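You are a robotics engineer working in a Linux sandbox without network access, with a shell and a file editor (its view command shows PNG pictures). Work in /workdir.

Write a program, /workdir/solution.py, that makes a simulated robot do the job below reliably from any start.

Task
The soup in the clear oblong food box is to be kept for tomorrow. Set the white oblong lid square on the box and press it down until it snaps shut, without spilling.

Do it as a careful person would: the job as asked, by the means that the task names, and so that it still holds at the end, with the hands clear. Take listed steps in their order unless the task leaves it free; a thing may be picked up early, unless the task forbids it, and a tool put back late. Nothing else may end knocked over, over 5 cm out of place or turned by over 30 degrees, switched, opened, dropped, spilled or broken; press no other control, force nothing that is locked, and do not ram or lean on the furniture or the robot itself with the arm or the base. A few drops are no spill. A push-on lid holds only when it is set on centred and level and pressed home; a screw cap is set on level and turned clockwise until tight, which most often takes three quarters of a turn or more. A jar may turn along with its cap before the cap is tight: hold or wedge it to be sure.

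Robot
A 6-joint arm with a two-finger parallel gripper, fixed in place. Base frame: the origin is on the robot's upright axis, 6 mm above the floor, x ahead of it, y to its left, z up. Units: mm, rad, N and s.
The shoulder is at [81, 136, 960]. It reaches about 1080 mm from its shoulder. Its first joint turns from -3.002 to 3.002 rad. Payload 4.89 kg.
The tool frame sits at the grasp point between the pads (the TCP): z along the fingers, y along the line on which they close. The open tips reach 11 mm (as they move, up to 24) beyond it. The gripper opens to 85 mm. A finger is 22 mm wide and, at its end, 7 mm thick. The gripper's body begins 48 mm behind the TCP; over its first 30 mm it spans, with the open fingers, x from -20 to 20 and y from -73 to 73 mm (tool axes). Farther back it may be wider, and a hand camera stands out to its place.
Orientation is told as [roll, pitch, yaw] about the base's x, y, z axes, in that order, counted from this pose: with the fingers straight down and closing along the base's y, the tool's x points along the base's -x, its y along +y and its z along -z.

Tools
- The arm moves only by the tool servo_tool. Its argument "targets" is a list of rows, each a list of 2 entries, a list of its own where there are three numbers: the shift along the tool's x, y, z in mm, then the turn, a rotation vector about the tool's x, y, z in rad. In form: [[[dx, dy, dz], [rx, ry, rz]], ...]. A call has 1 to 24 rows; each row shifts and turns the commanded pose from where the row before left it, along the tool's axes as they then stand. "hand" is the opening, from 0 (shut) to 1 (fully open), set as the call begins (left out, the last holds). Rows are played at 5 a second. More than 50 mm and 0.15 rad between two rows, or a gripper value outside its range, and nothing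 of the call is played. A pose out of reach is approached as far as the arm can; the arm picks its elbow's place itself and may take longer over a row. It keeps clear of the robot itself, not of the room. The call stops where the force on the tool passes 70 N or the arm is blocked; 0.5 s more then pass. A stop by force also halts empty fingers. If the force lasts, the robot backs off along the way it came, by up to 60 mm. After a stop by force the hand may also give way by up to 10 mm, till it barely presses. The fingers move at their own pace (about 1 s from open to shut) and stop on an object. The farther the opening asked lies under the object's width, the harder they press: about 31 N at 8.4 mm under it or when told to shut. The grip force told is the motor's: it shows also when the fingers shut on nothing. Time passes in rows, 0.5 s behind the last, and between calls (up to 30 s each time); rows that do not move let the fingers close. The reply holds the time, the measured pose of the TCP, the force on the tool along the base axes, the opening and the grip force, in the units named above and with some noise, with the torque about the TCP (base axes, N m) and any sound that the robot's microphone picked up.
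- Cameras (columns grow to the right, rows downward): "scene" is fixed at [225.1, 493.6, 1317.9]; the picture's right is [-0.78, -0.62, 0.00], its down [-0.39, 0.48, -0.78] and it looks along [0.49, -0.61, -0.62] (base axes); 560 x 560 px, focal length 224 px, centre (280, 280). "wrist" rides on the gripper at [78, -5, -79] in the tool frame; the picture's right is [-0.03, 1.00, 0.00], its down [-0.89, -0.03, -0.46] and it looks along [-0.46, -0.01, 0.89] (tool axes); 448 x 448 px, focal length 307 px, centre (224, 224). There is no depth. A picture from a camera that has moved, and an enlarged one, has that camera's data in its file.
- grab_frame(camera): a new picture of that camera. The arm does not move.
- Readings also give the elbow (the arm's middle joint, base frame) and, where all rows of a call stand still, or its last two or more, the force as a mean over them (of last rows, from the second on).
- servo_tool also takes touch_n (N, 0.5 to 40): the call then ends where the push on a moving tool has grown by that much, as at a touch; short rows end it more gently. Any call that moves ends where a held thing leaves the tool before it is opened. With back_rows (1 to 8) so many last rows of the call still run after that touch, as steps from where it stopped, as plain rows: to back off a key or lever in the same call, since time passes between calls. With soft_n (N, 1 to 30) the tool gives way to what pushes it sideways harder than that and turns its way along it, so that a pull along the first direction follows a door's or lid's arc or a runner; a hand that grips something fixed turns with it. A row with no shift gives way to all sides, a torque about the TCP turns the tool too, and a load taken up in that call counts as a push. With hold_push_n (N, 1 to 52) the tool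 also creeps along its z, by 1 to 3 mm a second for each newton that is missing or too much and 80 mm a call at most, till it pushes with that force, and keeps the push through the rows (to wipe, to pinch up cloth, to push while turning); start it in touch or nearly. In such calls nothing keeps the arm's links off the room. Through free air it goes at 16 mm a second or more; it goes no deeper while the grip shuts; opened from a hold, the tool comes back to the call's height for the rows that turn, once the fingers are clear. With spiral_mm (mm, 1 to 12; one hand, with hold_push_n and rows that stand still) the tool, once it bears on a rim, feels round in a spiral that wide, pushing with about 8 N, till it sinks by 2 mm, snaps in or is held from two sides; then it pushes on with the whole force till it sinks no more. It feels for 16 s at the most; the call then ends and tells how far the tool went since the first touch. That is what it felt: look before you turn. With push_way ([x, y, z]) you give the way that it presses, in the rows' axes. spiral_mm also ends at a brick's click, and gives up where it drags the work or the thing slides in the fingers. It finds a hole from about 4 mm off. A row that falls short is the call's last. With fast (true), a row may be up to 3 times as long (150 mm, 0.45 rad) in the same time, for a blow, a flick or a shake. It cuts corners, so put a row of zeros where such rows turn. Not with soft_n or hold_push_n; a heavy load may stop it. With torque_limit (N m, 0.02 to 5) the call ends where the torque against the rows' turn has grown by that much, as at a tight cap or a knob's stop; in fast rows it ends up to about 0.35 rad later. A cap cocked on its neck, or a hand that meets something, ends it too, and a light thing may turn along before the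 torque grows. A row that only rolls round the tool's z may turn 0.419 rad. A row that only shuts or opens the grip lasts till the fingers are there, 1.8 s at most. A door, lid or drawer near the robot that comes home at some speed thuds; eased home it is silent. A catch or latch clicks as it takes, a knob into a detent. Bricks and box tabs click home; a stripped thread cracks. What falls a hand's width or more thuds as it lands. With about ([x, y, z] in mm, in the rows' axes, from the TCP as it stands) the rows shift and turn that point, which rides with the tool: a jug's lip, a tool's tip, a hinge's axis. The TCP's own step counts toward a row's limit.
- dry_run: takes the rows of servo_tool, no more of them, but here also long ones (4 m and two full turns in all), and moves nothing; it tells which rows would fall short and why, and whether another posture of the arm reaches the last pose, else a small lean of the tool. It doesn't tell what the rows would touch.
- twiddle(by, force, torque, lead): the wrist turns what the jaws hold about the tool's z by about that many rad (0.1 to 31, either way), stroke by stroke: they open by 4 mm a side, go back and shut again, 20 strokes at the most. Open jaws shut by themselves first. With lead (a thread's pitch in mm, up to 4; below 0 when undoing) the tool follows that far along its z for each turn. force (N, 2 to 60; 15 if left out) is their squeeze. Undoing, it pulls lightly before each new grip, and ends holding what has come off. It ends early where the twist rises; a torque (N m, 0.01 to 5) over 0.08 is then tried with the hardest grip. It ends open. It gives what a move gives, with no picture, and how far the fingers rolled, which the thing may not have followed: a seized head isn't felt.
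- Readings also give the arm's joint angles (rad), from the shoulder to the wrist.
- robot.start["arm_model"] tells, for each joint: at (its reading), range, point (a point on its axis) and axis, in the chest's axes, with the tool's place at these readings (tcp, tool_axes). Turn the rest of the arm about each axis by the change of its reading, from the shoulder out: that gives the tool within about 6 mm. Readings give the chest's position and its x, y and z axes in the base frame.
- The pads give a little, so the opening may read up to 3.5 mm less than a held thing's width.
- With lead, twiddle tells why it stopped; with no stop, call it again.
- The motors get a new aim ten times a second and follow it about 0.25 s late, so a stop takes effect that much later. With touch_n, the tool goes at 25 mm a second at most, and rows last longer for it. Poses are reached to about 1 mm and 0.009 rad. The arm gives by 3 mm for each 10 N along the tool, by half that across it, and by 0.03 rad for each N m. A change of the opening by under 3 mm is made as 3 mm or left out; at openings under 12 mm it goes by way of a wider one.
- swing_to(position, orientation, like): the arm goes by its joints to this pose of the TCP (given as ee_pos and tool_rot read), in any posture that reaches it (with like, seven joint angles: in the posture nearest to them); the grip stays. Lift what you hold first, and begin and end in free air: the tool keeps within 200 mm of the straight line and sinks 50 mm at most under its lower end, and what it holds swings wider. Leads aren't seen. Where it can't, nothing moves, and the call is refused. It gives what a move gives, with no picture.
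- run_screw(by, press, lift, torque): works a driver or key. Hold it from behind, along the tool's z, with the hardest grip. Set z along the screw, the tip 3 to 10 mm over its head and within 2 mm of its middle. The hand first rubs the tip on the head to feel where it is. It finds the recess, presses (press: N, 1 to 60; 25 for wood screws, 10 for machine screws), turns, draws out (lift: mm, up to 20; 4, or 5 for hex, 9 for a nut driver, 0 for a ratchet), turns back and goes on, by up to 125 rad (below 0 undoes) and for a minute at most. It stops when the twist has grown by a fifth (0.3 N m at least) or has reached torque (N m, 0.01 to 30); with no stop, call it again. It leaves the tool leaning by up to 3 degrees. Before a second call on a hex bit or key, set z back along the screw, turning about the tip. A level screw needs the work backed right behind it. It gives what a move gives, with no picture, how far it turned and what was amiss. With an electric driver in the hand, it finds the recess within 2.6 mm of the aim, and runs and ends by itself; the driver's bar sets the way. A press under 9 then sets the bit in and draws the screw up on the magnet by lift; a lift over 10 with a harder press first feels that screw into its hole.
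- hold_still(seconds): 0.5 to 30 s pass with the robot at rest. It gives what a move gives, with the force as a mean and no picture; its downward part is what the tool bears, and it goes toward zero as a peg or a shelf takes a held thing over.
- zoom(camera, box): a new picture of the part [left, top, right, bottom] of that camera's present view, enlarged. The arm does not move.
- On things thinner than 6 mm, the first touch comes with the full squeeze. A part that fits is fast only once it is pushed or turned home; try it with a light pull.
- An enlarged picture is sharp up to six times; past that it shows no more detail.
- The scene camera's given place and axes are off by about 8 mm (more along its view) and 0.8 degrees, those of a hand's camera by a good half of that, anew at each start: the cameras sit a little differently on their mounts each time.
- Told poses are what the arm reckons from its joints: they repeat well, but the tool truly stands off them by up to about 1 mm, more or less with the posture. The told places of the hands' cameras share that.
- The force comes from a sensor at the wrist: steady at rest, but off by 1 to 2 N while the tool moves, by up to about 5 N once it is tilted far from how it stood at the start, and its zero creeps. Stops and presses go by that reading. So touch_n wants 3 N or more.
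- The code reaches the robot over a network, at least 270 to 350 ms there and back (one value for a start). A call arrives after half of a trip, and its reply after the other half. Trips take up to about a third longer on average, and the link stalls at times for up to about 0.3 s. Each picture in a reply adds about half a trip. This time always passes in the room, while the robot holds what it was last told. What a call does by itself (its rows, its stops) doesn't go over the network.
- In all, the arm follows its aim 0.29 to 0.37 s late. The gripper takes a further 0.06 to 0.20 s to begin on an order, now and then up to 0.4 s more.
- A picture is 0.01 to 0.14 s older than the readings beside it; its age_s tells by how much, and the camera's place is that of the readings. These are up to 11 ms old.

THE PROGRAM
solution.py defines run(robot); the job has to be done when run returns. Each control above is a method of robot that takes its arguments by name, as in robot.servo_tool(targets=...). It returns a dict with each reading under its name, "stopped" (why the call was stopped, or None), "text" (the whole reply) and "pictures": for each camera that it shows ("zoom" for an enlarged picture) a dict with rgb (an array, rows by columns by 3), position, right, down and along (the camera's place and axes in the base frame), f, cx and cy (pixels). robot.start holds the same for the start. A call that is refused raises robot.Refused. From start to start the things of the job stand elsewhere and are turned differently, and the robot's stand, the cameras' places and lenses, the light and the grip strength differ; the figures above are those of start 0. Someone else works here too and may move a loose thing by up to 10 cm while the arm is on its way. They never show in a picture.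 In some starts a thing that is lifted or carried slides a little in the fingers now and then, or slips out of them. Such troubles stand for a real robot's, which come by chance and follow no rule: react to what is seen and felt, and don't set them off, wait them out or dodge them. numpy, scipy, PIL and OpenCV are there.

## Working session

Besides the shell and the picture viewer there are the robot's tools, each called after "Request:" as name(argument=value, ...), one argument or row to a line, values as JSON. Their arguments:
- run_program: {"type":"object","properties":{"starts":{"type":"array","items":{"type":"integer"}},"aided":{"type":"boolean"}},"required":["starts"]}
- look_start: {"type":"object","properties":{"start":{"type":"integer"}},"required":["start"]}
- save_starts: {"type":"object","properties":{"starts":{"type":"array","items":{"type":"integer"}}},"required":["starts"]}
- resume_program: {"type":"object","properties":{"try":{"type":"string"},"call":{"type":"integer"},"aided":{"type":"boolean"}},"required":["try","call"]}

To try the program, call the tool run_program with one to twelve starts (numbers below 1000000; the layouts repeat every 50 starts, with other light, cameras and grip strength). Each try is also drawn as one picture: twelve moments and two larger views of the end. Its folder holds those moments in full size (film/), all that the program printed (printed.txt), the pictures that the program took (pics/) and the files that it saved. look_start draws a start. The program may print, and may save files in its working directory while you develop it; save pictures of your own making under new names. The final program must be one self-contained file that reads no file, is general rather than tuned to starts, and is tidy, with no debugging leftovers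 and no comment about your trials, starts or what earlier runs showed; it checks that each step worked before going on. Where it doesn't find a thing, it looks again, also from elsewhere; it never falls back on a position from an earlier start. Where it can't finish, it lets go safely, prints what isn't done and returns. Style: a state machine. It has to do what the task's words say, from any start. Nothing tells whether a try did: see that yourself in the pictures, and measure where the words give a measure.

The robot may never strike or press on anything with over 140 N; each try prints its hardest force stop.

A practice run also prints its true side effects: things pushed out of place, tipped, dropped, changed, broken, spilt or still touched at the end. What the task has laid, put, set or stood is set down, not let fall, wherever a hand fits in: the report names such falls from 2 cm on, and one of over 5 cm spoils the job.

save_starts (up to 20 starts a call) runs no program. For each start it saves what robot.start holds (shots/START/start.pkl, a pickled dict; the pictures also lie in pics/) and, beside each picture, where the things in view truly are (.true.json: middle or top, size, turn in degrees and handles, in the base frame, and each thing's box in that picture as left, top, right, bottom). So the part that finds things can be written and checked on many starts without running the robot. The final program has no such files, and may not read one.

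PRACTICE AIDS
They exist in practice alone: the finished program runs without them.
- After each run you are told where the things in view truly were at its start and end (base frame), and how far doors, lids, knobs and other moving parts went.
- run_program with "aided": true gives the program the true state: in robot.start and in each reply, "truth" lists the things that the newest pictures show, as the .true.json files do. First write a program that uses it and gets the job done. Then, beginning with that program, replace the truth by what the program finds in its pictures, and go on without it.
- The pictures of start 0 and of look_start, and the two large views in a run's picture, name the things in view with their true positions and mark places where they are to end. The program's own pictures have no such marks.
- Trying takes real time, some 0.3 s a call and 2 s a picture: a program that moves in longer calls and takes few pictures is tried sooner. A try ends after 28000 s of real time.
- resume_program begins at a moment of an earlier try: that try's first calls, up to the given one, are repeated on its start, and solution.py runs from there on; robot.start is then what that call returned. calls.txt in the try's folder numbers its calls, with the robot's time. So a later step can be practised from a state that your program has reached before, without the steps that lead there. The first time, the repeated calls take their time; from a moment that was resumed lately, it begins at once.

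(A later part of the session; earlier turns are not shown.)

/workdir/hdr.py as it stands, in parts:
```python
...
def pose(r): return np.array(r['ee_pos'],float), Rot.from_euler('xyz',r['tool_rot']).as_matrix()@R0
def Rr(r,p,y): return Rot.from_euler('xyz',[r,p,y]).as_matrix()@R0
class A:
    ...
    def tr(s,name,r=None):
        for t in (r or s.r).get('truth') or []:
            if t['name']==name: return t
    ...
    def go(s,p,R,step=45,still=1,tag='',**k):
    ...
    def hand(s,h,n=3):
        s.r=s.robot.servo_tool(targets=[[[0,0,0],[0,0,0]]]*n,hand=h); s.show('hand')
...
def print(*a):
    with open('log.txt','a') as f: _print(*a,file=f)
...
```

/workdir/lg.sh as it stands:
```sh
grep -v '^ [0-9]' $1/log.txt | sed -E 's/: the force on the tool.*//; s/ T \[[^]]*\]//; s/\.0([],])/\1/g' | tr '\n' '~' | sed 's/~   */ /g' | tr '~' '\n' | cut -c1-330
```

```bash
cd /workdir; cat >> hdr.py <<'E'
def T(p=(0,0,0),rv=(0,0,0)):
    M=np.eye(4); M[:3,:3]=Rot.from_rotvec(rv).as_matrix(); M[:3,3]=p; return M
def TT(p,R):
    M=np.eye(4); M[:3,:3]=R; M[:3,3]=p; return M
inv=np.linalg.inv
E
cat hdr.py - > solution.py <<'E'
def run(robot):
    a=A(robot)
    def L():
        print('      ',[t and (t['centre'],t['yaw'],t['tilt']) for t in (a.tr('lid'),a.tr('food box'))])
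    b=a.tr('food box')
    t=a.tr('lid')
    c=np.array(t['centre'][:2]); th=np.radians(t['yaw']); u=np.array([np.cos(th),np.sin(th)]); v=np.array([-u[1],u[0]]); z0=t['foot_top_z'][0]
    y=(th+np.pi/2)%np.pi-np.pi/2
    R=Rot.from_rotvec(np.r_[v,0]*-0.059).as_matrix()@Rr(0,0,y)
    sg=np.sign(np.cos(th))
    side=1 if b['yaw']==40 else -1
    s=sg*side
    p=c+v*43*s
    a.go([*c,z0+110],R,hand=20/85)
    a.go([*c,z0+50],R)
    a.go([*c,z0+33],R,step=1.5,touch_n=3);z=a.r['ee_pos'][2]
    a.go([*c,z+8],R); a.go([*p,z+8],R); a.go([*p,z+.4],R)
    a.hand(0);L()
    lid=T([*c,z-24-4.4],[0,0,th])@T(rv=[0,-.059,0])@T([0,0,-8.3])
    G=inv(lid)@TT(*pose(a.r))
    a.go([*p,z0+130],R,step=15,still=1)
    rng=np.random.default_rng(1)
    for k in range(10):
        b=a.tr('food box')
        thb=np.radians(b['yaw']); thb=(thb+np.pi/2)%np.pi-np.pi/2+(np.pi if sg<0 else 0)
        e=rng.uniform(-1,1,3)*[1,1,.015]
        B=T([*b['centre'][:2],z-41.6+60.4],[0,0,thb])@T([e[0],e[1],0],[0,0,e[2]])
        out=[]
        def to(x,y,zz,rho=0,**kw):
            M=B@T([x,s*y+s*45.5,zz],[-s*rho,0,0])@T([0,-s*45.5,0])@G
            a.go(M[:3,3],M[:3,:3],**kw)
            l=inv(B)@TT(*pose(a.r))@inv(G)
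            out.append(f"{(l@[0,s*45.5,0,1])[2]:.1f}{'S' if a.r['stopped'] else ''} {np.round(B[:3,:3].T@a.r['contact_force']).astype(int)} t{a.tr('food box')['tilt']}")
        to(4,0,18,step=30); out=[]
        to(4,0,3.5,step=3,touch_n=3)
        to(-2.5,0,3.5,step=2,still=2)
        to(-2,4,2,.12)
        to(-2,4,-3,.12,step=2,touch_n=3)
        to(-2,-2.5,-3,.12,step=2,still=2)
        to(-2,-2.2,-3,.06,still=2)
        to(-2,-2,-3,0,still=2)
        to(-2,-2,-12,0,step=1.5,touch_n=3)
        print('E',np.round(e,3),' | '.join(out)); L()
        if 'snap' in a.r['text']: print('snap'); return
        to(-2,-2,18,0,step=5)
E
```

```text
(no output)
```

Request:
run_program(
  starts=[10,16],
  aided=true,
)

```text
start 10: the program ran to its end; ended at 206 s after 108 calls; force stops 0; side effects: leftovers box/cap is still touched; picture: runs/011_start10/film.png
truly, at the start (base frame, mm): food box middle [912.0, 125.0, 787.0], turned 40.0 degrees; lid middle [838.0, -162.0, 770.0], turned -37.0 degrees
truly, at the end (base frame, mm): food box middle [903.0, 101.0, 787.0], turned 39.0 degrees; lid middle [902.0, 102.0, 844.0], turned 39.0 degrees; chocolate pretzel rod middle [1098.0, 174.0, 816.0], turned -101.0 degrees; chocolate bean bowl middle [1116.0, 133.0, 795.0], turned -87.0 degrees; chocolate pretzel rod middle [1140.0, 98.0, 816.0], turned -114.0 degrees; chocolate pretzel rod middle [1153.0, 161.0, 820.0], turned -81.0 degrees; chocolate pretzel rod middle [1157.0, 114.0, 817.0], turned -89.0 degrees; chocolate pretzel rod middle [1161.0, 141.0, 817.0], turned -97.0 degrees; foil-wrapped chocolate middle [1127.0, 252.0, 773.0], turned -135.0 degrees; chocolate pretzel middle [1146.0, 270.0, 795.0], turned 101.0 degrees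; chocolate pretzel middle [1141.0, 275.0, 786.0], turned -169.0 degrees; foil-wrapped chocolate middle [1162.0, 57.0, 774.0], turned -17.0 degrees; chocolate pretzel middle [1127.0, 306.0, 794.0], turned 13.0 degrees; white coated pretzel middle [1160.0, 259.0, 803.0], turned -42.0 degrees; chocolate pretzel middle [1146.0, 274.0, 778.0], turned -9.0 degrees; foil-wrapped chocolate middle [1172.0, 43.0, 774.0], turned -178.0 degrees

start 16: the program ran to its end; ended at 211 s after 108 calls; force stops 0; side effects: leftovers box/cap is still touched; picture: runs/011_start16/film.png
truly, at the start (base frame, mm): food box middle [806.0, 212.0, 788.0], turned 127.0 degrees; lid middle [838.0, -115.0, 771.0], turned -147.0 degrees
truly, at the end (base frame, mm): food box middle [828.0, 212.0, 788.0], turned 129.0 degrees; lid middle [828.0, 212.0, 844.0], turned 129.0 degrees; candy corn middle [1061.0, 163.0, 775.0], turned -3.0 degrees; candy corn middle [1062.0, 182.0, 773.0], turned -109.0 degrees; candy corn middle [1062.0, 203.0, 779.0], turned -178.0 degrees; candy corn middle [1069.0, 179.0, 779.0], turned 39.0 degrees; chocolate pretzel rod middle [1078.0, 144.0, 817.0], turned -103.0 degrees; candy corn middle [1076.0, 199.0, 780.0], turned -114.0 degrees; candy corn middle [1084.0, 174.0, 776.0], turned 30.0 degrees; candy corn middle [1081.0, 193.0, 775.0], turned -153.0 degrees; candy corn middle [1084.0, 161.0, 768.0], turned 34.0 degrees; candy corn middle [1088.0, 185.0, 772.0], turned -169.0 degrees; chocolate bean bowl middle [1094.0, 102.0, 796.0], turned -90.0 degrees; foil-wrapped chocolate middle [1102.0, 171.0, 774.0], turned -156.0 degrees; foil-wrapped chocolate middle [1114.0, 187.0, 774.0], turned -90.0 degrees; chocolate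 pretzel middle [1112.0, 275.0, 795.0], turned 11.0 degrees
```

```bash
cd /workdir; for d in $(ls -d runs/* | tail -2); do echo $d; sh lg.sh $d | grep -E '^E|snap' | sed -E 's/ err .*//; s/  */ /g'; done
```

```text
runs/011_start10
E [ 0.024 0.901 -0.011] 3.4 [0 1 0] t0 | 3.3 [1 1 0] t0 | 2.2 [1 0 0] t0 | -2.8 [ 0 0 -1] t0 | -3.1 [ 1 1 -1] t0 | -3.1 [0 0 0] t0 | -3.4 [0 1 0] t0 | -8.4S [0 0 2] t0 [([910, 122, 818], 39, 0), ([910, 122, 787], 39, 0)]
E [ 0.897 -0.376 -0.002] 2.6 [0 0 0] t0 | 3.3 [1 0 0] t0 | 2.0 [1 0 0] t0 | -3.2 [0 1 0] t0 | -3.7 [ 0 1 -1] t0 | -3.6 [0 0 0] t0 | -3.7 [ 0 1 -1] t0 | -8.5S [1 1 2] t0 [([910, 119, 818], 39, 0), ([910, 119, 787], 39, 0)]
E [ 0.655 -0.182 0.001] 2.9 [0 1 0] t0 | 3.2 [ 1 1 -1] t0 | 1.4 [1 0 0] t0 | -3.6 [0 1 0] t0 | -3.6 [ 0 1 -1] t0 | -3.8 [0 1 0] t0 | -3.4 [ 0 0 -1] t0 | -8.4S [1 0 2] t0 [([909, 116, 818], 39, 1), ([909, 116, 787], 39, 0)]
E [-0.945 0.507 0.001] 3.5 [0 0 0] t0 | 3.2 [0 0 0] t0 | 1.9 [0 0 0] t0 | -3.1 [0 0 0] t0 | -3.3 [0 0 0] t0 | -3.8 [1 1 0] t0 | -3.7 [0 1 0] t0 | -8.7S [1 0 1] t0 [([907, 113, 818], 39, 0), ([907, 113, 787], 39, 0)]
E [-0.341 0.577 -0.006] 3.0 [-1 0 0] t0 | 3.4 [ 1 0 -1] t0 | 1.4 [0 0 0] t0 | -3.5 [0 0 0] t0 | -3.7 [0 0 0] t0 | -3.7 [ 1 1 -1] t0 | -3.6 [1 1 0] t0 | -8.6S [0 1 1] t0 [([906, 111, 818], 39, 0), ([905, 111, 787], 39, 0)]
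E [-0.093 -0.732 -0.003] 3.4 [0 0 0] t0 | 3.4 [ 1 0 -1] t0 | 2.0 [ 1 0 -1] t0 | -3.2 [0 0 0] t0 | -3.2 [0 0 0] t0 | -3.6 [0 0 0] t0 | -3.4 [0 0 0] t0 | -8.8S [0 0 1] t0 [([905, 108, 818], 39, 0), ([905, 108, 787], 38, 0)]
E [-0.593 -0.475 0.008] 3.4 [0 0 0] t0 | 3.8 [1 0 0] t0 | 2.2 [0 0 0] t0 | -3.1 [1 0 0] t0 | -3.2 [1 1 0] t0 | -3.0 [0 0 0] t0 | -3.5 [0 0 0] t0 | -8.5S [0 0 2] t0 [([904, 105, 817], 38, 0), ([904, 105, 787], 38, 0)]
E [-0.439 -0.03 0.014] 3.1 [0 0 0] t0 | 2.8 [1 0 0] t0 | 1.8 [0 0 0] t0 | -3.3 [0 0 0] t0 | -3.8 [1 0 0] t0 | -3.6 [ 0 0 -1] t0 | -4.0 [0 0 0] t0 | -8.6S [0 0 2] t0 [([903, 103, 818], 39, 0), ([903, 103, 787], 39, 0)]
E [0.923 0.45 0.001] 3.3 [0 0 0] t0 | 2.8 [1 0 0] t0 | 1.5 [0 0 0] t0 | -3.9 [ 1 -1 0] t0 | -4.1 [ 1 0 -1] t0 | -3.8 [0 0 0] t0 | -3.7 [0 0 0] t0 | -8.6S [0 0 1] t0 [([903, 103, 817], 39, 0), ([903, 103, 787], 39, 0)]
E [-0.446 -0.679 0.014] 3.1 [0 0 0] t0 | 2.8 [1 0 1] t0 | 1.3 [0 0 0] t0 | -3.9 [1 0 0] t0 | -4.2 [ 0 1 -1] t0 | -3.7 [0 0 0] t0 | -4.2 [0 0 0] t0 | -8.6S [0 0 1] t0 [([903, 101, 817], 39, 0), ([903, 101, 787], 39, 0)]
runs/011_start16
E [ 0.024 0.901 -0.011] 3.7 [0 0 0] t0 | 3.2 [0 0 0] t0 | 1.4 [ 0 -1 -1] t0 | -3.1 [-1 0 0] t0 | -3.1 [0 1 1] t0 | -3.2 [0 0 1] t0 | -3.2 [0 0 0] t0 | -8.0S [0 0 2] t0 [([808, 211, 818], 126, 0), ([808, 211, 788], 126, 0)]
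E [ 0.897 -0.376 -0.002] 3.0 [0 0 0] t0 | 2.9 [ 0 0 -1] t0 | 1.5 [0 0 0] t0 | -3.7 [0 0 0] t0 | -3.6 [ 0 1 -1] t0 | -3.6 [0 1 0] t0 | -3.4 [-1 1 0] t0 | -8.3S [0 0 1] t0 [([810, 212, 818], 126, 0), ([810, 212, 788], 126, 0)]
E [ 0.655 -0.182 0.001] 3.8 [0 0 1] t0 | 3.4 [ 0 0 -1] t0 | 2.3 [ 1 -1 0] t0 | -2.7 [0 1 0] t0 | -2.8 [0 1 0] t0 | -2.9 [-1 0 0] t0 | -3.1 [0 0 0] t0 | -8.2S [0 0 1] t0 [([812, 213, 818], 126, 0), ([812, 213, 788], 126, 0)]
E [-0.945 0.507 0.001] 3.5 [0 0 1] t0 | 3.5 [ 1 -1 0] t0 | 1.9 [0 0 0] t0 | -3.3 [0 0 0] t0 | -3.3 [-1 1 1] t0 | -2.9 [-1 -1 0] t0 | -2.8 [0 0 0] t0 | -8.2S [0 0 1] t0 [([815, 212, 818], 126, 0), ([815, 212, 788], 126, 0)]
E [-0.341 0.577 -0.006] 3.6 [0 0 0] t0 | 3.5 [1 0 0] t0 | 1.8 [-1 -1 0] t0 | -3.1 [-1 0 1] t0 | -3.2 [ 0 1 -1] t0 | -3.0 [0 1 0] t0 | -3.3 [0 0 0] t0 | -8.3S [0 0 1] t0 [([817, 211, 818], 126, 0), ([817, 211, 788], 126, 0)]
E [-0.093 -0.732 -0.003] 3.5 [-1 1 0] t0 | 3.3 [1 0 0] t0 | 2.0 [0 0 0] t0 | -3.2 [ 0 -1 0] t0 | -2.8 [ 0 1 -1] t0 | -3.5 [0 1 0] t0 | -3.2 [0 0 0] t0 | -8.2S [0 0 2] t0 [([820, 211, 818], 126, 0), ([820, 211, 788], 126, 0)]
E [-0.593 -0.475 0.008] 3.7 [0 0 0] t0 | 3.9 [1 0 0] t0 | 2.6 [-1 0 0] t0 | -3.0 [1 0 0] t0 | -3.1 [-1 1 0] t0 | -3.1 [0 0 0] t0 | -2.9 [0 0 0] t0 | -8.1S [0 1 1] t0 [([823, 211, 818], 126, 0), ([823, 211, 788], 127, 0)]
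E [-0.439 -0.03 0.014] 3.1 [0 0 1] t0 | 3.1 [0 0 0] t0 | 1.2 [-1 0 0] t0 | -3.8 [0 0 0] t0 | -3.7 [0 1 0] t0 | -3.9 [0 0 0] t0 | -3.9 [-1 0 0] t0 | -8.0S [-1 0 1] t0 [([825, 211, 819], 128, 1), ([825, 211, 788], 128, 0)]
E [0.923 0.45 0.001] 3.4 [0 0 0] t0 | 3.2 [0 0 0] t0 | 1.7 [0 0 0] t0 | -3.2 [0 0 0] t0 | -3.3 [0 1 1] t0 | -3.3 [0 0 0] t0 | -3.5 [0 0 1] t0 | -8.1S [0 0 1] t0 [([826, 212, 818], 128, 0), ([826, 212, 788], 128, 0)]
E [-0.446 -0.679 0.014] 2.9 [0 0 0] t0 | 2.8 [1 0 0] t0 | 1.3 [ 0 -1 0] t0 | -3.3 [0 0 0] t0 | -3.6 [ 0 1 -1] t0 | -3.3 [0 0 0] t0 | -3.4 [0 0 0] t0 | -8.1S [0 0 2] t0 [([828, 212, 818], 129, 0), ([828, 212, 788], 129, 0)]
```

Request:
save_starts(
  starts=[50,51,52,53,54,55,56,57,58,59,60,61,62,63,64,65,66,67,68,69],
)

```text
shots/50: start.pkl, pics/000_scene.true.json, pics/000_wrist.true.json
shots/51: start.pkl, pics/000_scene.true.json, pics/000_wrist.true.json
shots/52: start.pkl, pics/000_scene.true.json, pics/000_wrist.true.json
shots/53: start.pkl, pics/000_scene.true.json, pics/000_wrist.true.json
shots/54: start.pkl, pics/000_scene.true.json, pics/000_wrist.true.json
shots/55: start.pkl, pics/000_scene.true.json, pics/000_wrist.true.json
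shots/56: start.pkl, pics/000_scene.true.json, pics/000_wrist.true.json
shots/57: start.pkl, pics/000_scene.true.json, pics/000_wrist.true.json
shots/58: start.pkl, pics/000_scene.true.json, pics/000_wrist.true.json
shots/59: start.pkl, pics/000_scene.true.json, pics/000_wrist.true.json
shots/60: start.pkl, pics/000_scene.true.json, pics/000_wrist.true.json
shots/61: start.pkl, pics/000_scene.true.json, pics/000_wrist.true.json
shots/62: start.pkl, pics/000_scene.true.json, pics/000_wrist.true.json
shots/63: start.pkl, pics/000_scene.true.json, pics/000_wrist.true.json
shots/64: start.pkl, pics/000_scene.true.json, pics/000_wrist.true.json
shots/65: start.pkl, pics/000_scene.true.json, pics/000_wrist.true.json
shots/66: start.pkl, pics/000_scene.true.json, pics/000_wrist.true.json
shots/67: start.pkl, pics/000_scene.true.json, pics/000_wrist.true.json
shots/68: start.pkl, pics/000_scene.true.json, pics/000_wrist.true.json
shots/69: start.pkl, pics/000_scene.true.json, pics/000_wrist.true.json
```

Request:
save_starts(
  starts=[70,71,72,73,74,75,76,77,78,79,1100,1102,1103,1111,1113,1115,1121,1123,1125,1127],
)

```text
shots/70: start.pkl, pics/000_scene.true.json, pics/000_wrist.true.json
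shots/71: start.pkl, pics/000_scene.true.json, pics/000_wrist.true.json
shots/72: start.pkl, pics/000_scene.true.json, pics/000_wrist.true.json
shots/73: start.pkl, pics/000_scene.true.json, pics/000_wrist.true.json
shots/74: start.pkl, pics/000_scene.true.json, pics/000_wrist.true.json
shots/75: start.pkl, pics/000_scene.true.json, pics/000_wrist.true.json
shots/76: start.pkl, pics/000_scene.true.json, pics/000_wrist.true.json
shots/77: start.pkl, pics/000_scene.true.json, pics/000_wrist.true.json
shots/78: start.pkl, pics/000_scene.true.json, pics/000_wrist.true.json
shots/79: start.pkl, pics/000_scene.true.json, pics/000_wrist.true.json
shots/1100: start.pkl, pics/000_scene.true.json, pics/000_wrist.true.json
shots/1102: start.pkl, pics/000_scene.true.json, pics/000_wrist.true.json
shots/1103: start.pkl, pics/000_scene.true.json, pics/000_wrist.true.json
shots/1111: start.pkl, pics/000_scene.true.json, pics/000_wrist.true.json
shots/1113: start.pkl, pics/000_scene.true.json, pics/000_wrist.true.json
shots/1115: start.pkl, pics/000_scene.true.json, pics/000_wrist.true.json
shots/1121: start.pkl, pics/000_scene.true.json, pics/000_wrist.true.json
shots/1123: start.pkl, pics/000_scene.true.json, pics/000_wrist.true.json
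shots/1125: start.pkl, pics/000_scene.true.json, pics/000_wrist.true.json
shots/1127: start.pkl, pics/000_scene.true.json, pics/000_wrist.true.json
```

```bash
cd /workdir; cat > ov2.py <<'E'
import pickle,json,numpy as np,cv2,sys,os
from PIL import Image
S=sorted(int(s) for s in os.listdir('shots'))
sz=set()
for s in S:
    th=json.load(open(f'shots/{s}/pics/000_scene.true.json'))['things']
    for t in th: sz.add((t['name'],tuple(t['size']),t['tilt']))
    if 20<=s<30 or s in(50,52,53,1100,1102,1103): print(s,[(t['centre'],t['yaw']) for t in th])
print(sz)
ims=[]
for s in list(range(30))+[50,52,53,1100,1102,1103]:
    k=pickle.load(open(f'shots/{s}/start.pkl','rb'))['pictures']['scene']
    Y,X=np.meshgrid(np.arange(800,-800,-5.),np.arange(1500,500,-5.))
    d=np.stack([X,Y,X*0+780],-1)-k['position']; z=d@k['along']
    im=cv2.remap(k['rgb'],(k['cx']+k['f']*(d@k['right'])/z).astype('f4'),(k['cy']+k['f']*(d@k['down'])/z).astype('f4'),cv2.INTER_LINEAR)
    cv2.putText(im,str(s),(3,195),0,.5,(0,255,0),1); ims.append(im)
Image.fromarray(np.vstack([np.hstack(ims[i*6:i*6+6]) for i in range(6)])).save('pics/m.png')
E
python3 ov2.py
```

```text
20 [([869.0, 358.0, 796.0], 169.0)]
21 [([913.0, 217.0, 796.0], 23.0), ([911.0, -197.0, 779.0], -53.0)]
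22 [([793.0, 44.0, 795.0], 145.0)]
23 [([912.0, -13.0, 795.0], 149.0)]
24 [([955.0, 67.0, 799.0], 12.0)]
25 [([849.0, 229.0, 799.0], 12.0)]
26 [([862.0, 376.0, 786.0], -67.0)]
27 [([869.0, 89.0, 788.0], -149.0), ([858.0, -86.0, 771.0], -54.0)]
28 [([896.0, 125.0, 790.0], 116.0), ([797.0, -209.0, 773.0], -87.0)]
29 [([849.0, 125.0, 794.0], 19.0)]
50 [([908.0, 376.0, 784.0], -163.0), ([906.0, -103.0, 767.0], -87.0)]
52 [([994.0, 293.0, 793.0], -83.0)]
53 [([970.0, 306.0, 780.0], 93.0), ([963.0, -130.0, 764.0], -75.0)]
1100 [([908.0, 376.0, 784.0], -163.0)]
1102 [([994.0, 293.0, 793.0], -83.0)]
1103 [([970.0, 306.0, 780.0], 93.0)]
{('food box', (162.0, 90.0, 61.0), 0), ('lid', (170.0, 98.0, 17.0), 3)}
```

View /workdir/pics/m.png

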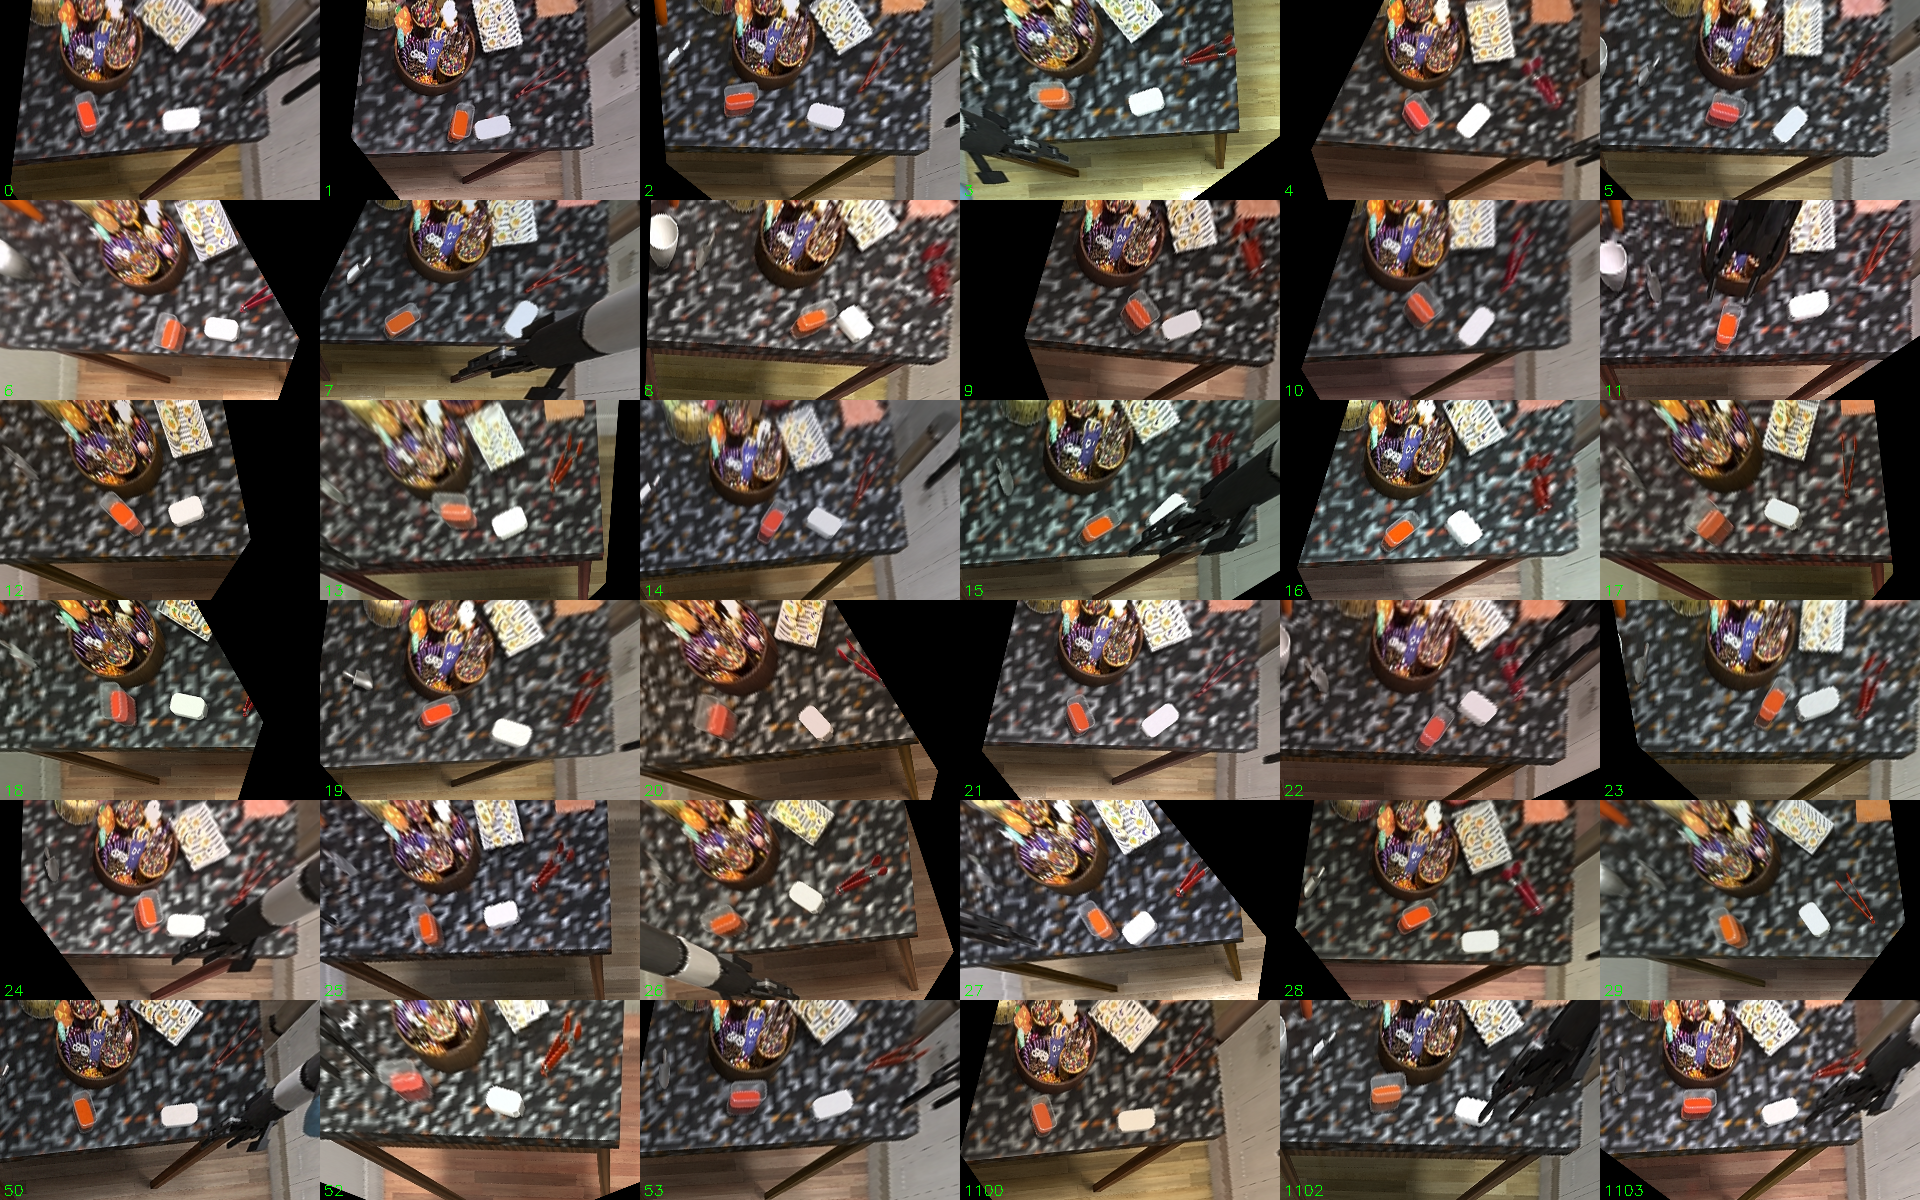

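```bash
mkdir -p /workdir/src; cd /workdir; cat > src/a_base.py <<'E'
"""Set the white lid on the soup box and press it until it snaps shut.

The lid is wider than the jaws, so it is pinched by its raised rim, one finger in
the recess of its top. It fits the box with about half a millimetre of play, so it is
led on as by hand: the end tab is laid against the box, then one long side is hooked
over the box's rim, and then the lid is levelled, lowered, let go and pressed.

Poses are 4x4 matrices in mm. The lid's frame lies in the middle of its skirt's lower
edge, x toward the tab on which it stands, z out of its top. The box's frame lies in
the middle of its rim, x along its length, z up.
"""
import itertools

import cv2
import numpy as np
from scipy.ndimage import gaussian_filter1d, map_coordinates
from scipy.optimize import least_squares
from scipy.spatial.transform import Rotation

inv = np.linalg.inv
norm = np.linalg.norm

UP = np.array([0.0, 0.0, 1.0])
FINGERS_DOWN = np.diag([-1.0, 1.0, -1.0])
JAW_SPAN = 85.0
TIP = 24.0                  # fingertips beyond the TCP, jaws nearly shut
FINGER_HALF = 11.0
USUAL_TABLE = 760.0         # only to aim the first look; heights are then measured

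LID_SHAPE = (85.0, 49.0, 27.0)      # half length, half width, corner radius
LID_HEIGHT = 16.7
LID_FLOOR = 12.7            # floor of the recess above the skirt's lower edge
LID_RIM = 12.0              # width of the raised rim
TAB_HALF = 24.0
TAB_DROP = 9.3
BOX_SHAPE = (81.0, 45.0, 23.0)
BOX_HEIGHT = 60.5


# ---------------------------------------------------------------- geometry

def turn(vector):
    return Rotation.from_rotvec(vector).as_matrix()


def frame(place=(0, 0, 0), rotation=(0, 0, 0)):
    """A pose from a place and a rotation matrix or vector."""
    pose = np.eye(4)
    pose[:3, :3] = rotation if np.ndim(rotation) == 2 else turn(rotation)
    pose[:3, 3] = place
    return pose


def apply(pose, points):
    return np.asarray(points, float) @ pose[:3, :3].T + pose[:3, 3]


def raised(pose, height):
    return frame(UP * height) @ pose


def about(point, vector):
    """The motion that turns by a rotation vector about a point."""
    return frame(point, vector) @ frame(-np.asarray(point, float))


def difference(a, b):
    """Shift and rotation vector from pose a to pose b, in a's axes."""
    step = inv(a) @ b
    return np.r_[step[:3, 3], Rotation.from_matrix(step[:3, :3]).as_rotvec()]


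def tilt_of(pose):
    return float(np.arccos(np.clip(pose[2, 2], -1, 1)))


def yaw_of(pose):
    return float(np.arctan2(pose[1, 0], pose[0, 0]))


def wrap(angle):
    return (angle + np.pi) % (2 * np.pi) - np.pi


def outline(shape, spacing=3.0):
    """Points round a rounded rectangle and their outward normals."""
    a, b, r = shape
    points, normals = [], []
    for k, (sx, sy) in enumerate([(1, 1), (-1, 1), (-1, -1), (1, -1)]):
        corner = np.array([sx * (a - r), sy * (b - r), 0.0])
        for angle in (k + (np.arange(14) + 0.5) / 14) * np.pi / 2:
            normals.append([np.cos(angle), np.sin(angle), 0.0])
            points.append(corner + r * np.array(normals[-1]))
        normal = turn(UP * (k + 1) * np.pi / 2)[:, 0]
        length = 2 * ((b if k % 2 else a) - r)
        count = int(length / spacing)
        for along in (np.arange(count) + 0.5) / count * length:
            normals.append(normal)
            points.append(corner + r * normal + along * np.cross(UP, normal))
    return np.array(points), np.array(normals)


# ---------------------------------------------------------------- the arm

class Arm:
    """Absolute moves on top of servo_tool, and a model of what the arm reaches."""

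    STILL = [[0.0, 0.0, 0.0], [0.0, 0.0, 0.0]]

    def __init__(self, robot):
        self.robot = robot
        self.reply = robot.start
        self.aim = self.pose
        model = robot.start["arm_model"]
        point, axis = np.array(model["point"]), np.array(model["axis"])
        self.shoulder = point[0] + robot.start["chest position"]
        self.offset = (point[5] - point[0]) @ axis[1]
        self.length = sum(norm(np.cross(point[b] - point[a], axis[1])) for a, b in ((1, 3), (3, 4)))
        self.wrist = abs((point[6] - point[5]) @ axis[5])
        self.hand = abs((model["tcp"] - point[5]) @ axis[6])
        self.roll_limit = model["range"][6][1]

    @property
    def pose(self):
        rotation = Rotation.from_euler("xyz", self.reply["tool_rot"]).as_matrix()
        return frame(self.reply["ee_pos"], rotation @ FINGERS_DOWN)

    @property
    def gap(self):
        return self.reply["finger_gap"]

    def heard(self, sound):
        return any(line.startswith("heard") and sound in line for line in self.reply["text"].splitlines())

    def heading(self, pose):
        """The first joint's angle at a pose, and the wrist's place from the shoulder."""
        wrist = pose[:3, 3] - self.hand * pose[:3, 2] - self.shoulder
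        aside = np.arcsin(min(1.0, self.offset / norm(wrist[:2])))
        return np.arctan2(wrist[1], wrist[0]) - aside, wrist

    def slack(self, pose):
        """How many mm the arm has left at a pose; below zero it is out of reach."""
        heading, wrist = self.heading(pose)
        across = np.array([-np.sin(heading), np.cos(heading), 0.0])
        inward = np.cross(across, pose[:3, 2])
        inward /= norm(inward)
        if np.arccos(np.clip(inward @ pose[:3, 0], -1, 1)) > self.roll_limit - 0.15:
            return -1000.0
        return self.length - norm(wrist + self.wrist * inward - self.offset * across)

    def bearing(self, point):
        return np.arctan2(point[1] - self.shoulder[1], point[0] - self.shoulder[0])

    def pointing_at(self, point, distance, yaw, lean=0.0):
        """The tool aimed down at a point, leaning back no more than reach requires."""
        axis = turn(UP * self.bearing(point))[:, 1]
        for angle in np.arange(lean, 1.0, 0.02):
            pose = frame(point, turn(-angle * axis) @ turn(UP * yaw) @ FINGERS_DOWN) @ frame([0, 0, -distance])
            if self.slack(pose) > 15:
                break
        return pose

    def _attitude(self, pose):
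        """Lean (x, y) and yaw of a pose; between two such yaws the wrist meets no stop."""
        axis = np.cross(UP, -pose[:3, 2])
        lean = axis / max(norm(axis), 1e-9) * np.arctan2(norm(axis), -pose[2, 2])
        heading = self.heading(pose)[0]
        yaw = yaw_of(turn(-lean) @ pose[:3, :3] @ FINGERS_DOWN)
        return np.array([lean[0], lean[1], heading + wrap(yaw - heading)])

    def _path(self, goals, step, swing):
        path = [self.aim]
        for goal in goals:
            first = np.r_[path[-1][:3, 3], self._attitude(path[-1])]
            change = np.r_[goal[:3, 3], self._attitude(goal)] - first
            rows = int(np.ceil(max(norm(change[:3]) / step, (norm(change[3:5]) + abs(change[5])) / swing, 0.5)))
            for k in range(1, rows + 1):
                x = first + change * k / rows
                path.append(frame(x[:3], turn([x[3], x[4], 0]) @ turn(UP * x[5]) @ FINGERS_DOWN))
        return path

    def move(self, *goals, step=45.0, swing=0.14, settle=1, **options):
        """Go through the poses; False if the robot stopped on the way."""
        path = self._path(goals, step, swing)
        path += [path[-1]] * settle
        for first in range(0, len(path) - 1, 24):
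            part = path[first:first + 25]
            rows = [difference(a, b).round(5).reshape(2, 3).tolist() for a, b in zip(part, part[1:])]
            self.reply = self.robot.servo_tool(targets=rows, **options)
            error = difference(part[-1], self.pose)
            if self.reply["stopped"] or norm(error[:3]) > 3 or norm(error[3:]) > 0.03:
                self.aim = self.pose
                if self.reply["stopped"]:
                    return False
            else:
                self.aim = part[-1] @ frame(0.2 * error[:3], 0.2 * error[3:])
        return True

    def feel(self, goal, step=1.5, force=3.0):
        """Creep toward a pose; True if something was touched before it."""
        return not self.move(goal, step=step, touch_n=force)

    def set_gap(self, gap):
        self.reply = self.robot.servo_tool(targets=[self.STILL] * 2, hand=gap / JAW_SPAN)

    def push_down(self, force):
        way = -self.aim[2, :3]
        self.reply = self.robot.servo_tool(targets=[self.STILL] * 8, hold_push_n=force, push_way=way.tolist())


# ---------------------------------------------------------------- finding things

class View:
    """A picture with its camera's data."""

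    def __init__(self, picture, tool=None, gap=None):
        self.rgb = np.asarray(picture["rgb"], np.float32)
        axes = np.column_stack([picture["right"], picture["down"], picture["along"]])
        self.camera = frame(picture["position"], Rotation.from_matrix(axes).as_matrix())
        self.focal = picture["f"]
        self.centre = np.array([picture["cx"], picture["cy"]]) - 0.5
        self.tool, self.gap = tool, gap

    def project(self, points, mount=np.eye(4)):
        """Pixels of points in the base frame; mount corrects the camera's told pose."""
        local = apply(inv(self.camera @ mount), points)
        return self.centre + self.focal * local[..., :2] / np.maximum(local[..., 2:], 1.0)


def whiteness(rgb):
    return rgb.min(axis=-1)


def redness(rgb):
    return (rgb[..., 0] - rgb[..., 1:].max(axis=-1)) * 255 / (rgb[..., 0] + 60)


def find_patches(view, measure, levels, size, height, mount=np.eye(4)):
    """Evenly coloured oblongs of about a size on a level plane, as (misfit, pose), best first."""
    cell = 2.5
    xs, ys = np.arange(450, 1300, cell), np.arange(-800, 900, cell)
    grid = np.stack([*np.meshgrid(xs, ys), np.full((len(ys), len(xs)), height)], axis=-1)
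    pixels = view.project(grid, mount).astype(np.float32)
    plan = cv2.remap(measure(cv2.GaussianBlur(view.rgb, (0, 0), 0.7)), pixels, None, cv2.INTER_LINEAR)
    disc = cv2.getStructuringElement(cv2.MORPH_ELLIPSE, (11, 11))
    found = []
    for level in levels:
        mask = cv2.morphologyEx((plan > level).astype(np.uint8), cv2.MORPH_CLOSE, np.ones((3, 3)))
        mask = cv2.morphologyEx(mask, cv2.MORPH_OPEN, disc)
        for contour in cv2.findContours(mask, cv2.RETR_EXTERNAL, cv2.CHAIN_APPROX_SIMPLE)[0]:
            (x, y), sides, angle = cv2.minAreaRect(contour)
            ratio = np.log(np.maximum(np.sort(sides)[::-1], 1) * cell / size)
            if np.abs(ratio).max() > 0.6:
                continue
            inside = cv2.drawContours(np.zeros_like(mask), [contour], 0, 1, -1)
            ring = cv2.dilate(inside, disc, iterations=2) - cv2.dilate(inside, disc)
            core = plan[cv2.erode(inside, np.ones((5, 5))) > 0]
            contrast = max(np.median(core) - np.median(plan[ring > 0]), 1.0)
            fill = cv2.contourArea(contour) / np.prod(sides)
            misfit = norm(ratio) + 2 * max(0.0, 0.88 - fill) + (core.std() + 10) / contrast
            yaw = np.radians(angle + (90 if sides[0] < sides[1] else 0))
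            found.append((misfit, frame([xs[0] + x * cell, ys[0] + y * cell, height], UP * yaw)))
    best = []
    for misfit, pose in sorted(found, key=lambda entry: entry[0]):
        if norm(pose[:2, 3]) < 1200 and all(norm(pose[:2, 3] - other[:2, 3]) > 50 for _, other in best):
            best.append((misfit, pose))
    return best


def spot_lid(view, table, mount=np.eye(4), limit=0.75):
    patches = find_patches(view, whiteness, range(90, 250, 15), (175, 105), table + 15, mount)
    return [raised(pose, -10) for misfit, pose in patches if misfit < limit]


def spot_box(view, table, mount=np.eye(4), limit=0.9):
    patches = find_patches(view, redness, range(45, 180, 15), (140, 75), table + 30, mount)
    return [raised(pose, BOX_HEIGHT - 30) for misfit, pose in patches if misfit < limit]


E
cat src/a_base.py - > t1.py <<'E'
import pickle,json,os,time
for s in sorted(int(s) for s in os.listdir('shots')):
    v=View(pickle.load(open(f'shots/{s}/start.pkl','rb'))['pictures']['scene'])
    th={t['name']:t for t in json.load(open(f'shots/{s}/pics/000_scene.true.json'))['things']}
    t0=time.time()
    b=find_patches(v, redness, range(45, 180, 15), (140, 75), 790); l=find_patches(v, whiteness, range(90, 250, 15), (175, 105), 775)
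    print(s,'box',[round(float(m),2) for m,_ in b[:3]],b and int(norm(b[0][1][:2,3]-th['food box']['centre'][:2])),'lid',[round(float(m),2) for m,_ in l[:3]],l and l[0][1][:2,3].astype(int),end=' | ' if s%2==0 else '\n')
print(time.time()-t0)
E
python3 t1.py
```

```text
0 box [0.32, 1.76] 9 lid [0.15] [ 906 -109] | 1 box [0.4, 1.54, 1.59] 29 lid [0.11, 1.36, 1.56] [866 -64]
2 box [0.34, 1.67] 24 lid [0.09, 1.51, 1.63] [ 926 -130] | 3 box [0.7] 30 lid [0.11, 0.74, 1.09] [ 996 -129]
4 box [0.44, 0.59, 1.14] 25 lid [0.15, 0.58, 1.13] [ 900 -169] | 5 box [0.31, 2.27] 22 lid [0.16, 1.06, 1.48] [ 881 -153]
6 box [0.68, 0.93, 1.25] 16 lid [0.14, 1.1, 1.14] [ 864 -302] | 7 box [0.38, 1.5] 12 lid [0.2, 1.63, 1.89] [ 906 -208]
8 box [0.49] 18 lid [0.25, 1.25, 1.27] [ 890 -284] | 9 box [0.34, 1.85, 2.41] 10 lid [0.17, 1.24] [ 876 -308]
10 box [0.37, 0.78, 2.22] 32 lid [0.18, 1.0, 1.51] [ 872 -184] | 11 box [0.39, 1.46, 1.69] 8 lid [0.16, 1.08, 1.71] [ 982 -249]
12 box [0.26, 1.32] 25 lid [0.12, 1.13, 3.64] [ 958 -125] | 13 box [0.58, 0.67, 1.02] 539 lid [0.15, 0.98, 1.46] [ 899 -143]
14 box [0.27, 1.09, 1.64] 48 lid [0.2, 1.28, 3.53] [ 896 -125] | 15 box [0.39] 16 lid [0.82, 1.11, 1.47] [ 963 -229]
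16 box [0.32, 0.59, 1.57] 16 lid [0.13, 1.0, 1.32] [ 865 -126] | 17 box [0.6, 0.86, 1.31] 821 lid [0.14, 1.32, 1.63] [ 946 -104]
18 box [0.85, 0.99] 24 lid [0.11, 1.45, 2.33] [ 979 -131] | 19 box [0.37, 0.66, 1.38] 20 lid [0.13, 1.14, 1.61] [ 841 -162]
20 box [0.71, 1.05, 1.63] 24 lid [0.13, 1.04, 1.34] [895 -72] | 21 box [0.37, 1.36] 8 lid [0.17, 1.38, 1.38] [ 902 -204]
22 box [0.33, 1.02, 1.5] 29 lid [0.16, 1.12, 1.32] [ 970 -196] | 23 box [0.36, 0.5, 1.47] 51 lid [0.2, 1.03, 1.04] [ 992 -296]
24 box [0.68, 1.19, 1.24] 37 lid [0.12, 1.22, 1.37] [ 876 -131] | 25 box [0.46, 0.61, 1.35] 629 lid [0.14, 1.46, 1.55] [ 934 -103]
26 box [0.47, 0.55, 1.22] 691 lid [0.17, 0.74, 1.43] [1027  -24] | 27 box [0.49, 0.5, 1.01] 503 lid [0.13, 0.99, 1.07] [868 -89]
28 box [0.38, 0.47, 0.72] 12 lid [0.13] [ 795 -203] | 29 box [0.76, 1.3] 8 lid [0.11, 1.17] [ 910 -266]
50 box [0.28, 1.38] 22 lid [0.13] [928 -99] | 51 box [0.41, 1.02, 1.35] 33 lid [0.12, 1.12, 1.48] [910 -81]
52 box [0.79, 1.32, 1.99] 72 lid [0.15, 1.2, 1.27] [1005 -115] | 53 box [0.42, 1.77] 24 lid [0.18, 0.96, 1.39] [ 980 -166]
54 box [0.36, 1.03, 1.04] 25 lid [0.09, 0.95, 1.16] [ 906 -171] | 55 box [0.39, 1.47, 1.5] 38 lid [0.17, 0.36, 1.02] [ 856 -172]
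56 box [0.53, 0.74, 1.27] 466 lid [0.17, 1.08] [ 847 -318] | 57 box [0.56, 0.61, 0.89] 5 lid [0.09, 1.12, 1.28] [ 913 -185]
58 box [0.46] 14 lid [0.12, 1.0, 1.84] [ 894 -281] | 59 box [0.4, 1.63, 1.69] 17 lid [0.16, 0.47, 1.37] [ 862 -286]
60 box [0.32, 0.95, 1.01] 11 lid [0.1, 1.13, 1.34] [ 846 -166] | 61 box [0.6, 0.91] 21 lid [0.13, 1.14, 1.3] [ 970 -236]
62 box [0.41, 1.08, 1.47] 6 lid [0.16, 0.85, 1.21] [ 962 -150] | 63 box [0.87, 1.8] 15 lid [0.19, 0.99, 1.19] [ 900 -176]
64 box [0.33, 0.8, 1.24] 4 lid [0.18, 0.96, 1.04] [ 949 -161] | 65 box [0.32, 1.5, 2.16] 35 lid [0.18, 1.38, 1.47] [ 947 -232]
66 box [0.37, 0.63, 1.84] 34 lid [0.12, 1.15, 1.34] [ 874 -155] | 67 box [0.43, 1.01, 1.27] 14 lid [0.14, 1.37, 1.63] [ 927 -143]
68 box [0.32, 1.01] 19 lid [0.12, 0.53, 1.48] [ 943 -155] | 69 box [0.63, 1.44, 1.47] 8 lid [0.47] [ 842 -175]
70 box [0.35, 0.54, 2.57] 20 lid [0.16, 1.17, 1.26] [865 -87] | 71 box [0.31, 1.13, 1.15] 21 lid [0.16, 0.87, 0.95] [ 907 -221]
72 box [0.65, 1.27] 8 lid [0.17, 1.18, 1.38] [ 939 -193] | 73 box [0.68, 1.15, 1.19] 8 lid [0.12, 1.9, 1.93] [ 954 -233]
74 box [0.61, 0.69, 1.09] 27 lid [0.17] [ 911 -147] | 75 box [0.7, 0.79, 0.93] 636 lid [0.1, 1.42] [ 941 -109]
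76 box [0.44, 0.51, 1.46] 670 lid [0.16, 1.0, 1.32] [1017    1] | 77 box [0.27, 1.13] 32 lid [0.13, 1.28, 1.68] [841 -93]
78 box [0.5] 20 lid [0.53, 1.36, 1.48] [ 817 -267] | 79 box [0.5, 0.78, 1.2] 56 lid [0.22, 0.97, 1.16] [ 955 -237]
1100 box [0.41, 1.12, 1.52] 14 lid [0.16, 2.76] [903 -85] | 1102 box [0.39] 18 lid [0.49, 0.8, 1.47] [ 959 -153] | 1103 box [0.3, 0.59, 1.63] 25 lid [0.12, 1.34, 1.45] [ 945 -103]
1111 box [0.42, 1.58] 43 lid [0.17, 1.11, 1.36] [ 985 -260]
1113 box [0.59, 1.11, 1.82] 4 lid [0.17, 1.1, 1.26] [ 914 -169]
1115 box [0.57, 1.37] 17 lid [0.08, 1.29, 1.54] [ 921 -200]
1121 box [0.44, 0.62, 1.35] 54 lid [0.1, 1.14, 1.21] [ 889 -216]
1123 box [0.89, 1.23] 24 lid [0.08, 1.28, 1.38] [ 969 -233]
1125 box [0.43, 0.9, 1.2] 631 lid [0.13, 0.94, 1.13] [ 941 -108]
1127 box [0.44, 0.55, 0.97] 20 lid [0.09, 1.21, 1.23] [876 -74]
0.08535909652709961
```

```bash
cd /workdir; cat src/a_base.py - > solution.py <<'E'
import pickle
def run(robot):
    arm=Arm(robot); out=[]
    def tr(r): return {t['name']:t for t in r.get('truth',[]) if t['name'] in('lid','food box')}
    def look(tag):
        r=robot.grab_frame(camera='wrist'); out.append(dict(tag=tag,pic=r['pictures']['wrist'],tool=arm.pose,gap=arm.gap,truth=tr(r),t=arm.reply['t'],keys=list(r),text=arm.reply['text']))
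    sc=View(robot.start['pictures']['scene'])
    b=tr(robot.start)['food box']; bp=np.array([*b['centre'][:2],b['foot_top_z'][1]])
    out.append(dict(tag='start',truth=tr(robot.start),pic=robot.start['pictures']['scene'],t=0))
    x,y=sc.project(bp-[0,0,30]); r=robot.zoom(camera='scene',box=[int(x-45),int(y-45),int(x+45),int(y+45)]); out.append(dict(tag='zoom',truth=tr(r),pic=r['pictures']['zoom'],t=0))
    for d,dy in ((190,0),(135,-1.2),(135,1.2)):
        arm.move(arm.pointing_at(bp,d,arm.bearing(bp)+dy),settle=2); look('box')
    l=spot_lid(sc,760,limit=1)[0][:3,3]
    arm.move(arm.pointing_at(l,220,arm.bearing(l)),settle=2); look('lid')
    l=spot_lid(View(out[-1]['pic']),760,limit=1)[0][:3,3]
    for d,dy in ((150,-1.2),(150,1.2),(90,0)):
        arm.move(arm.pointing_at(l,d,arm.bearing(l)+dy),settle=2); look('lid')
    arm.set_gap(22); look('lid')
    pickle.dump(out,open('views.pkl','wb'))
E
```

```text
(no output)
```

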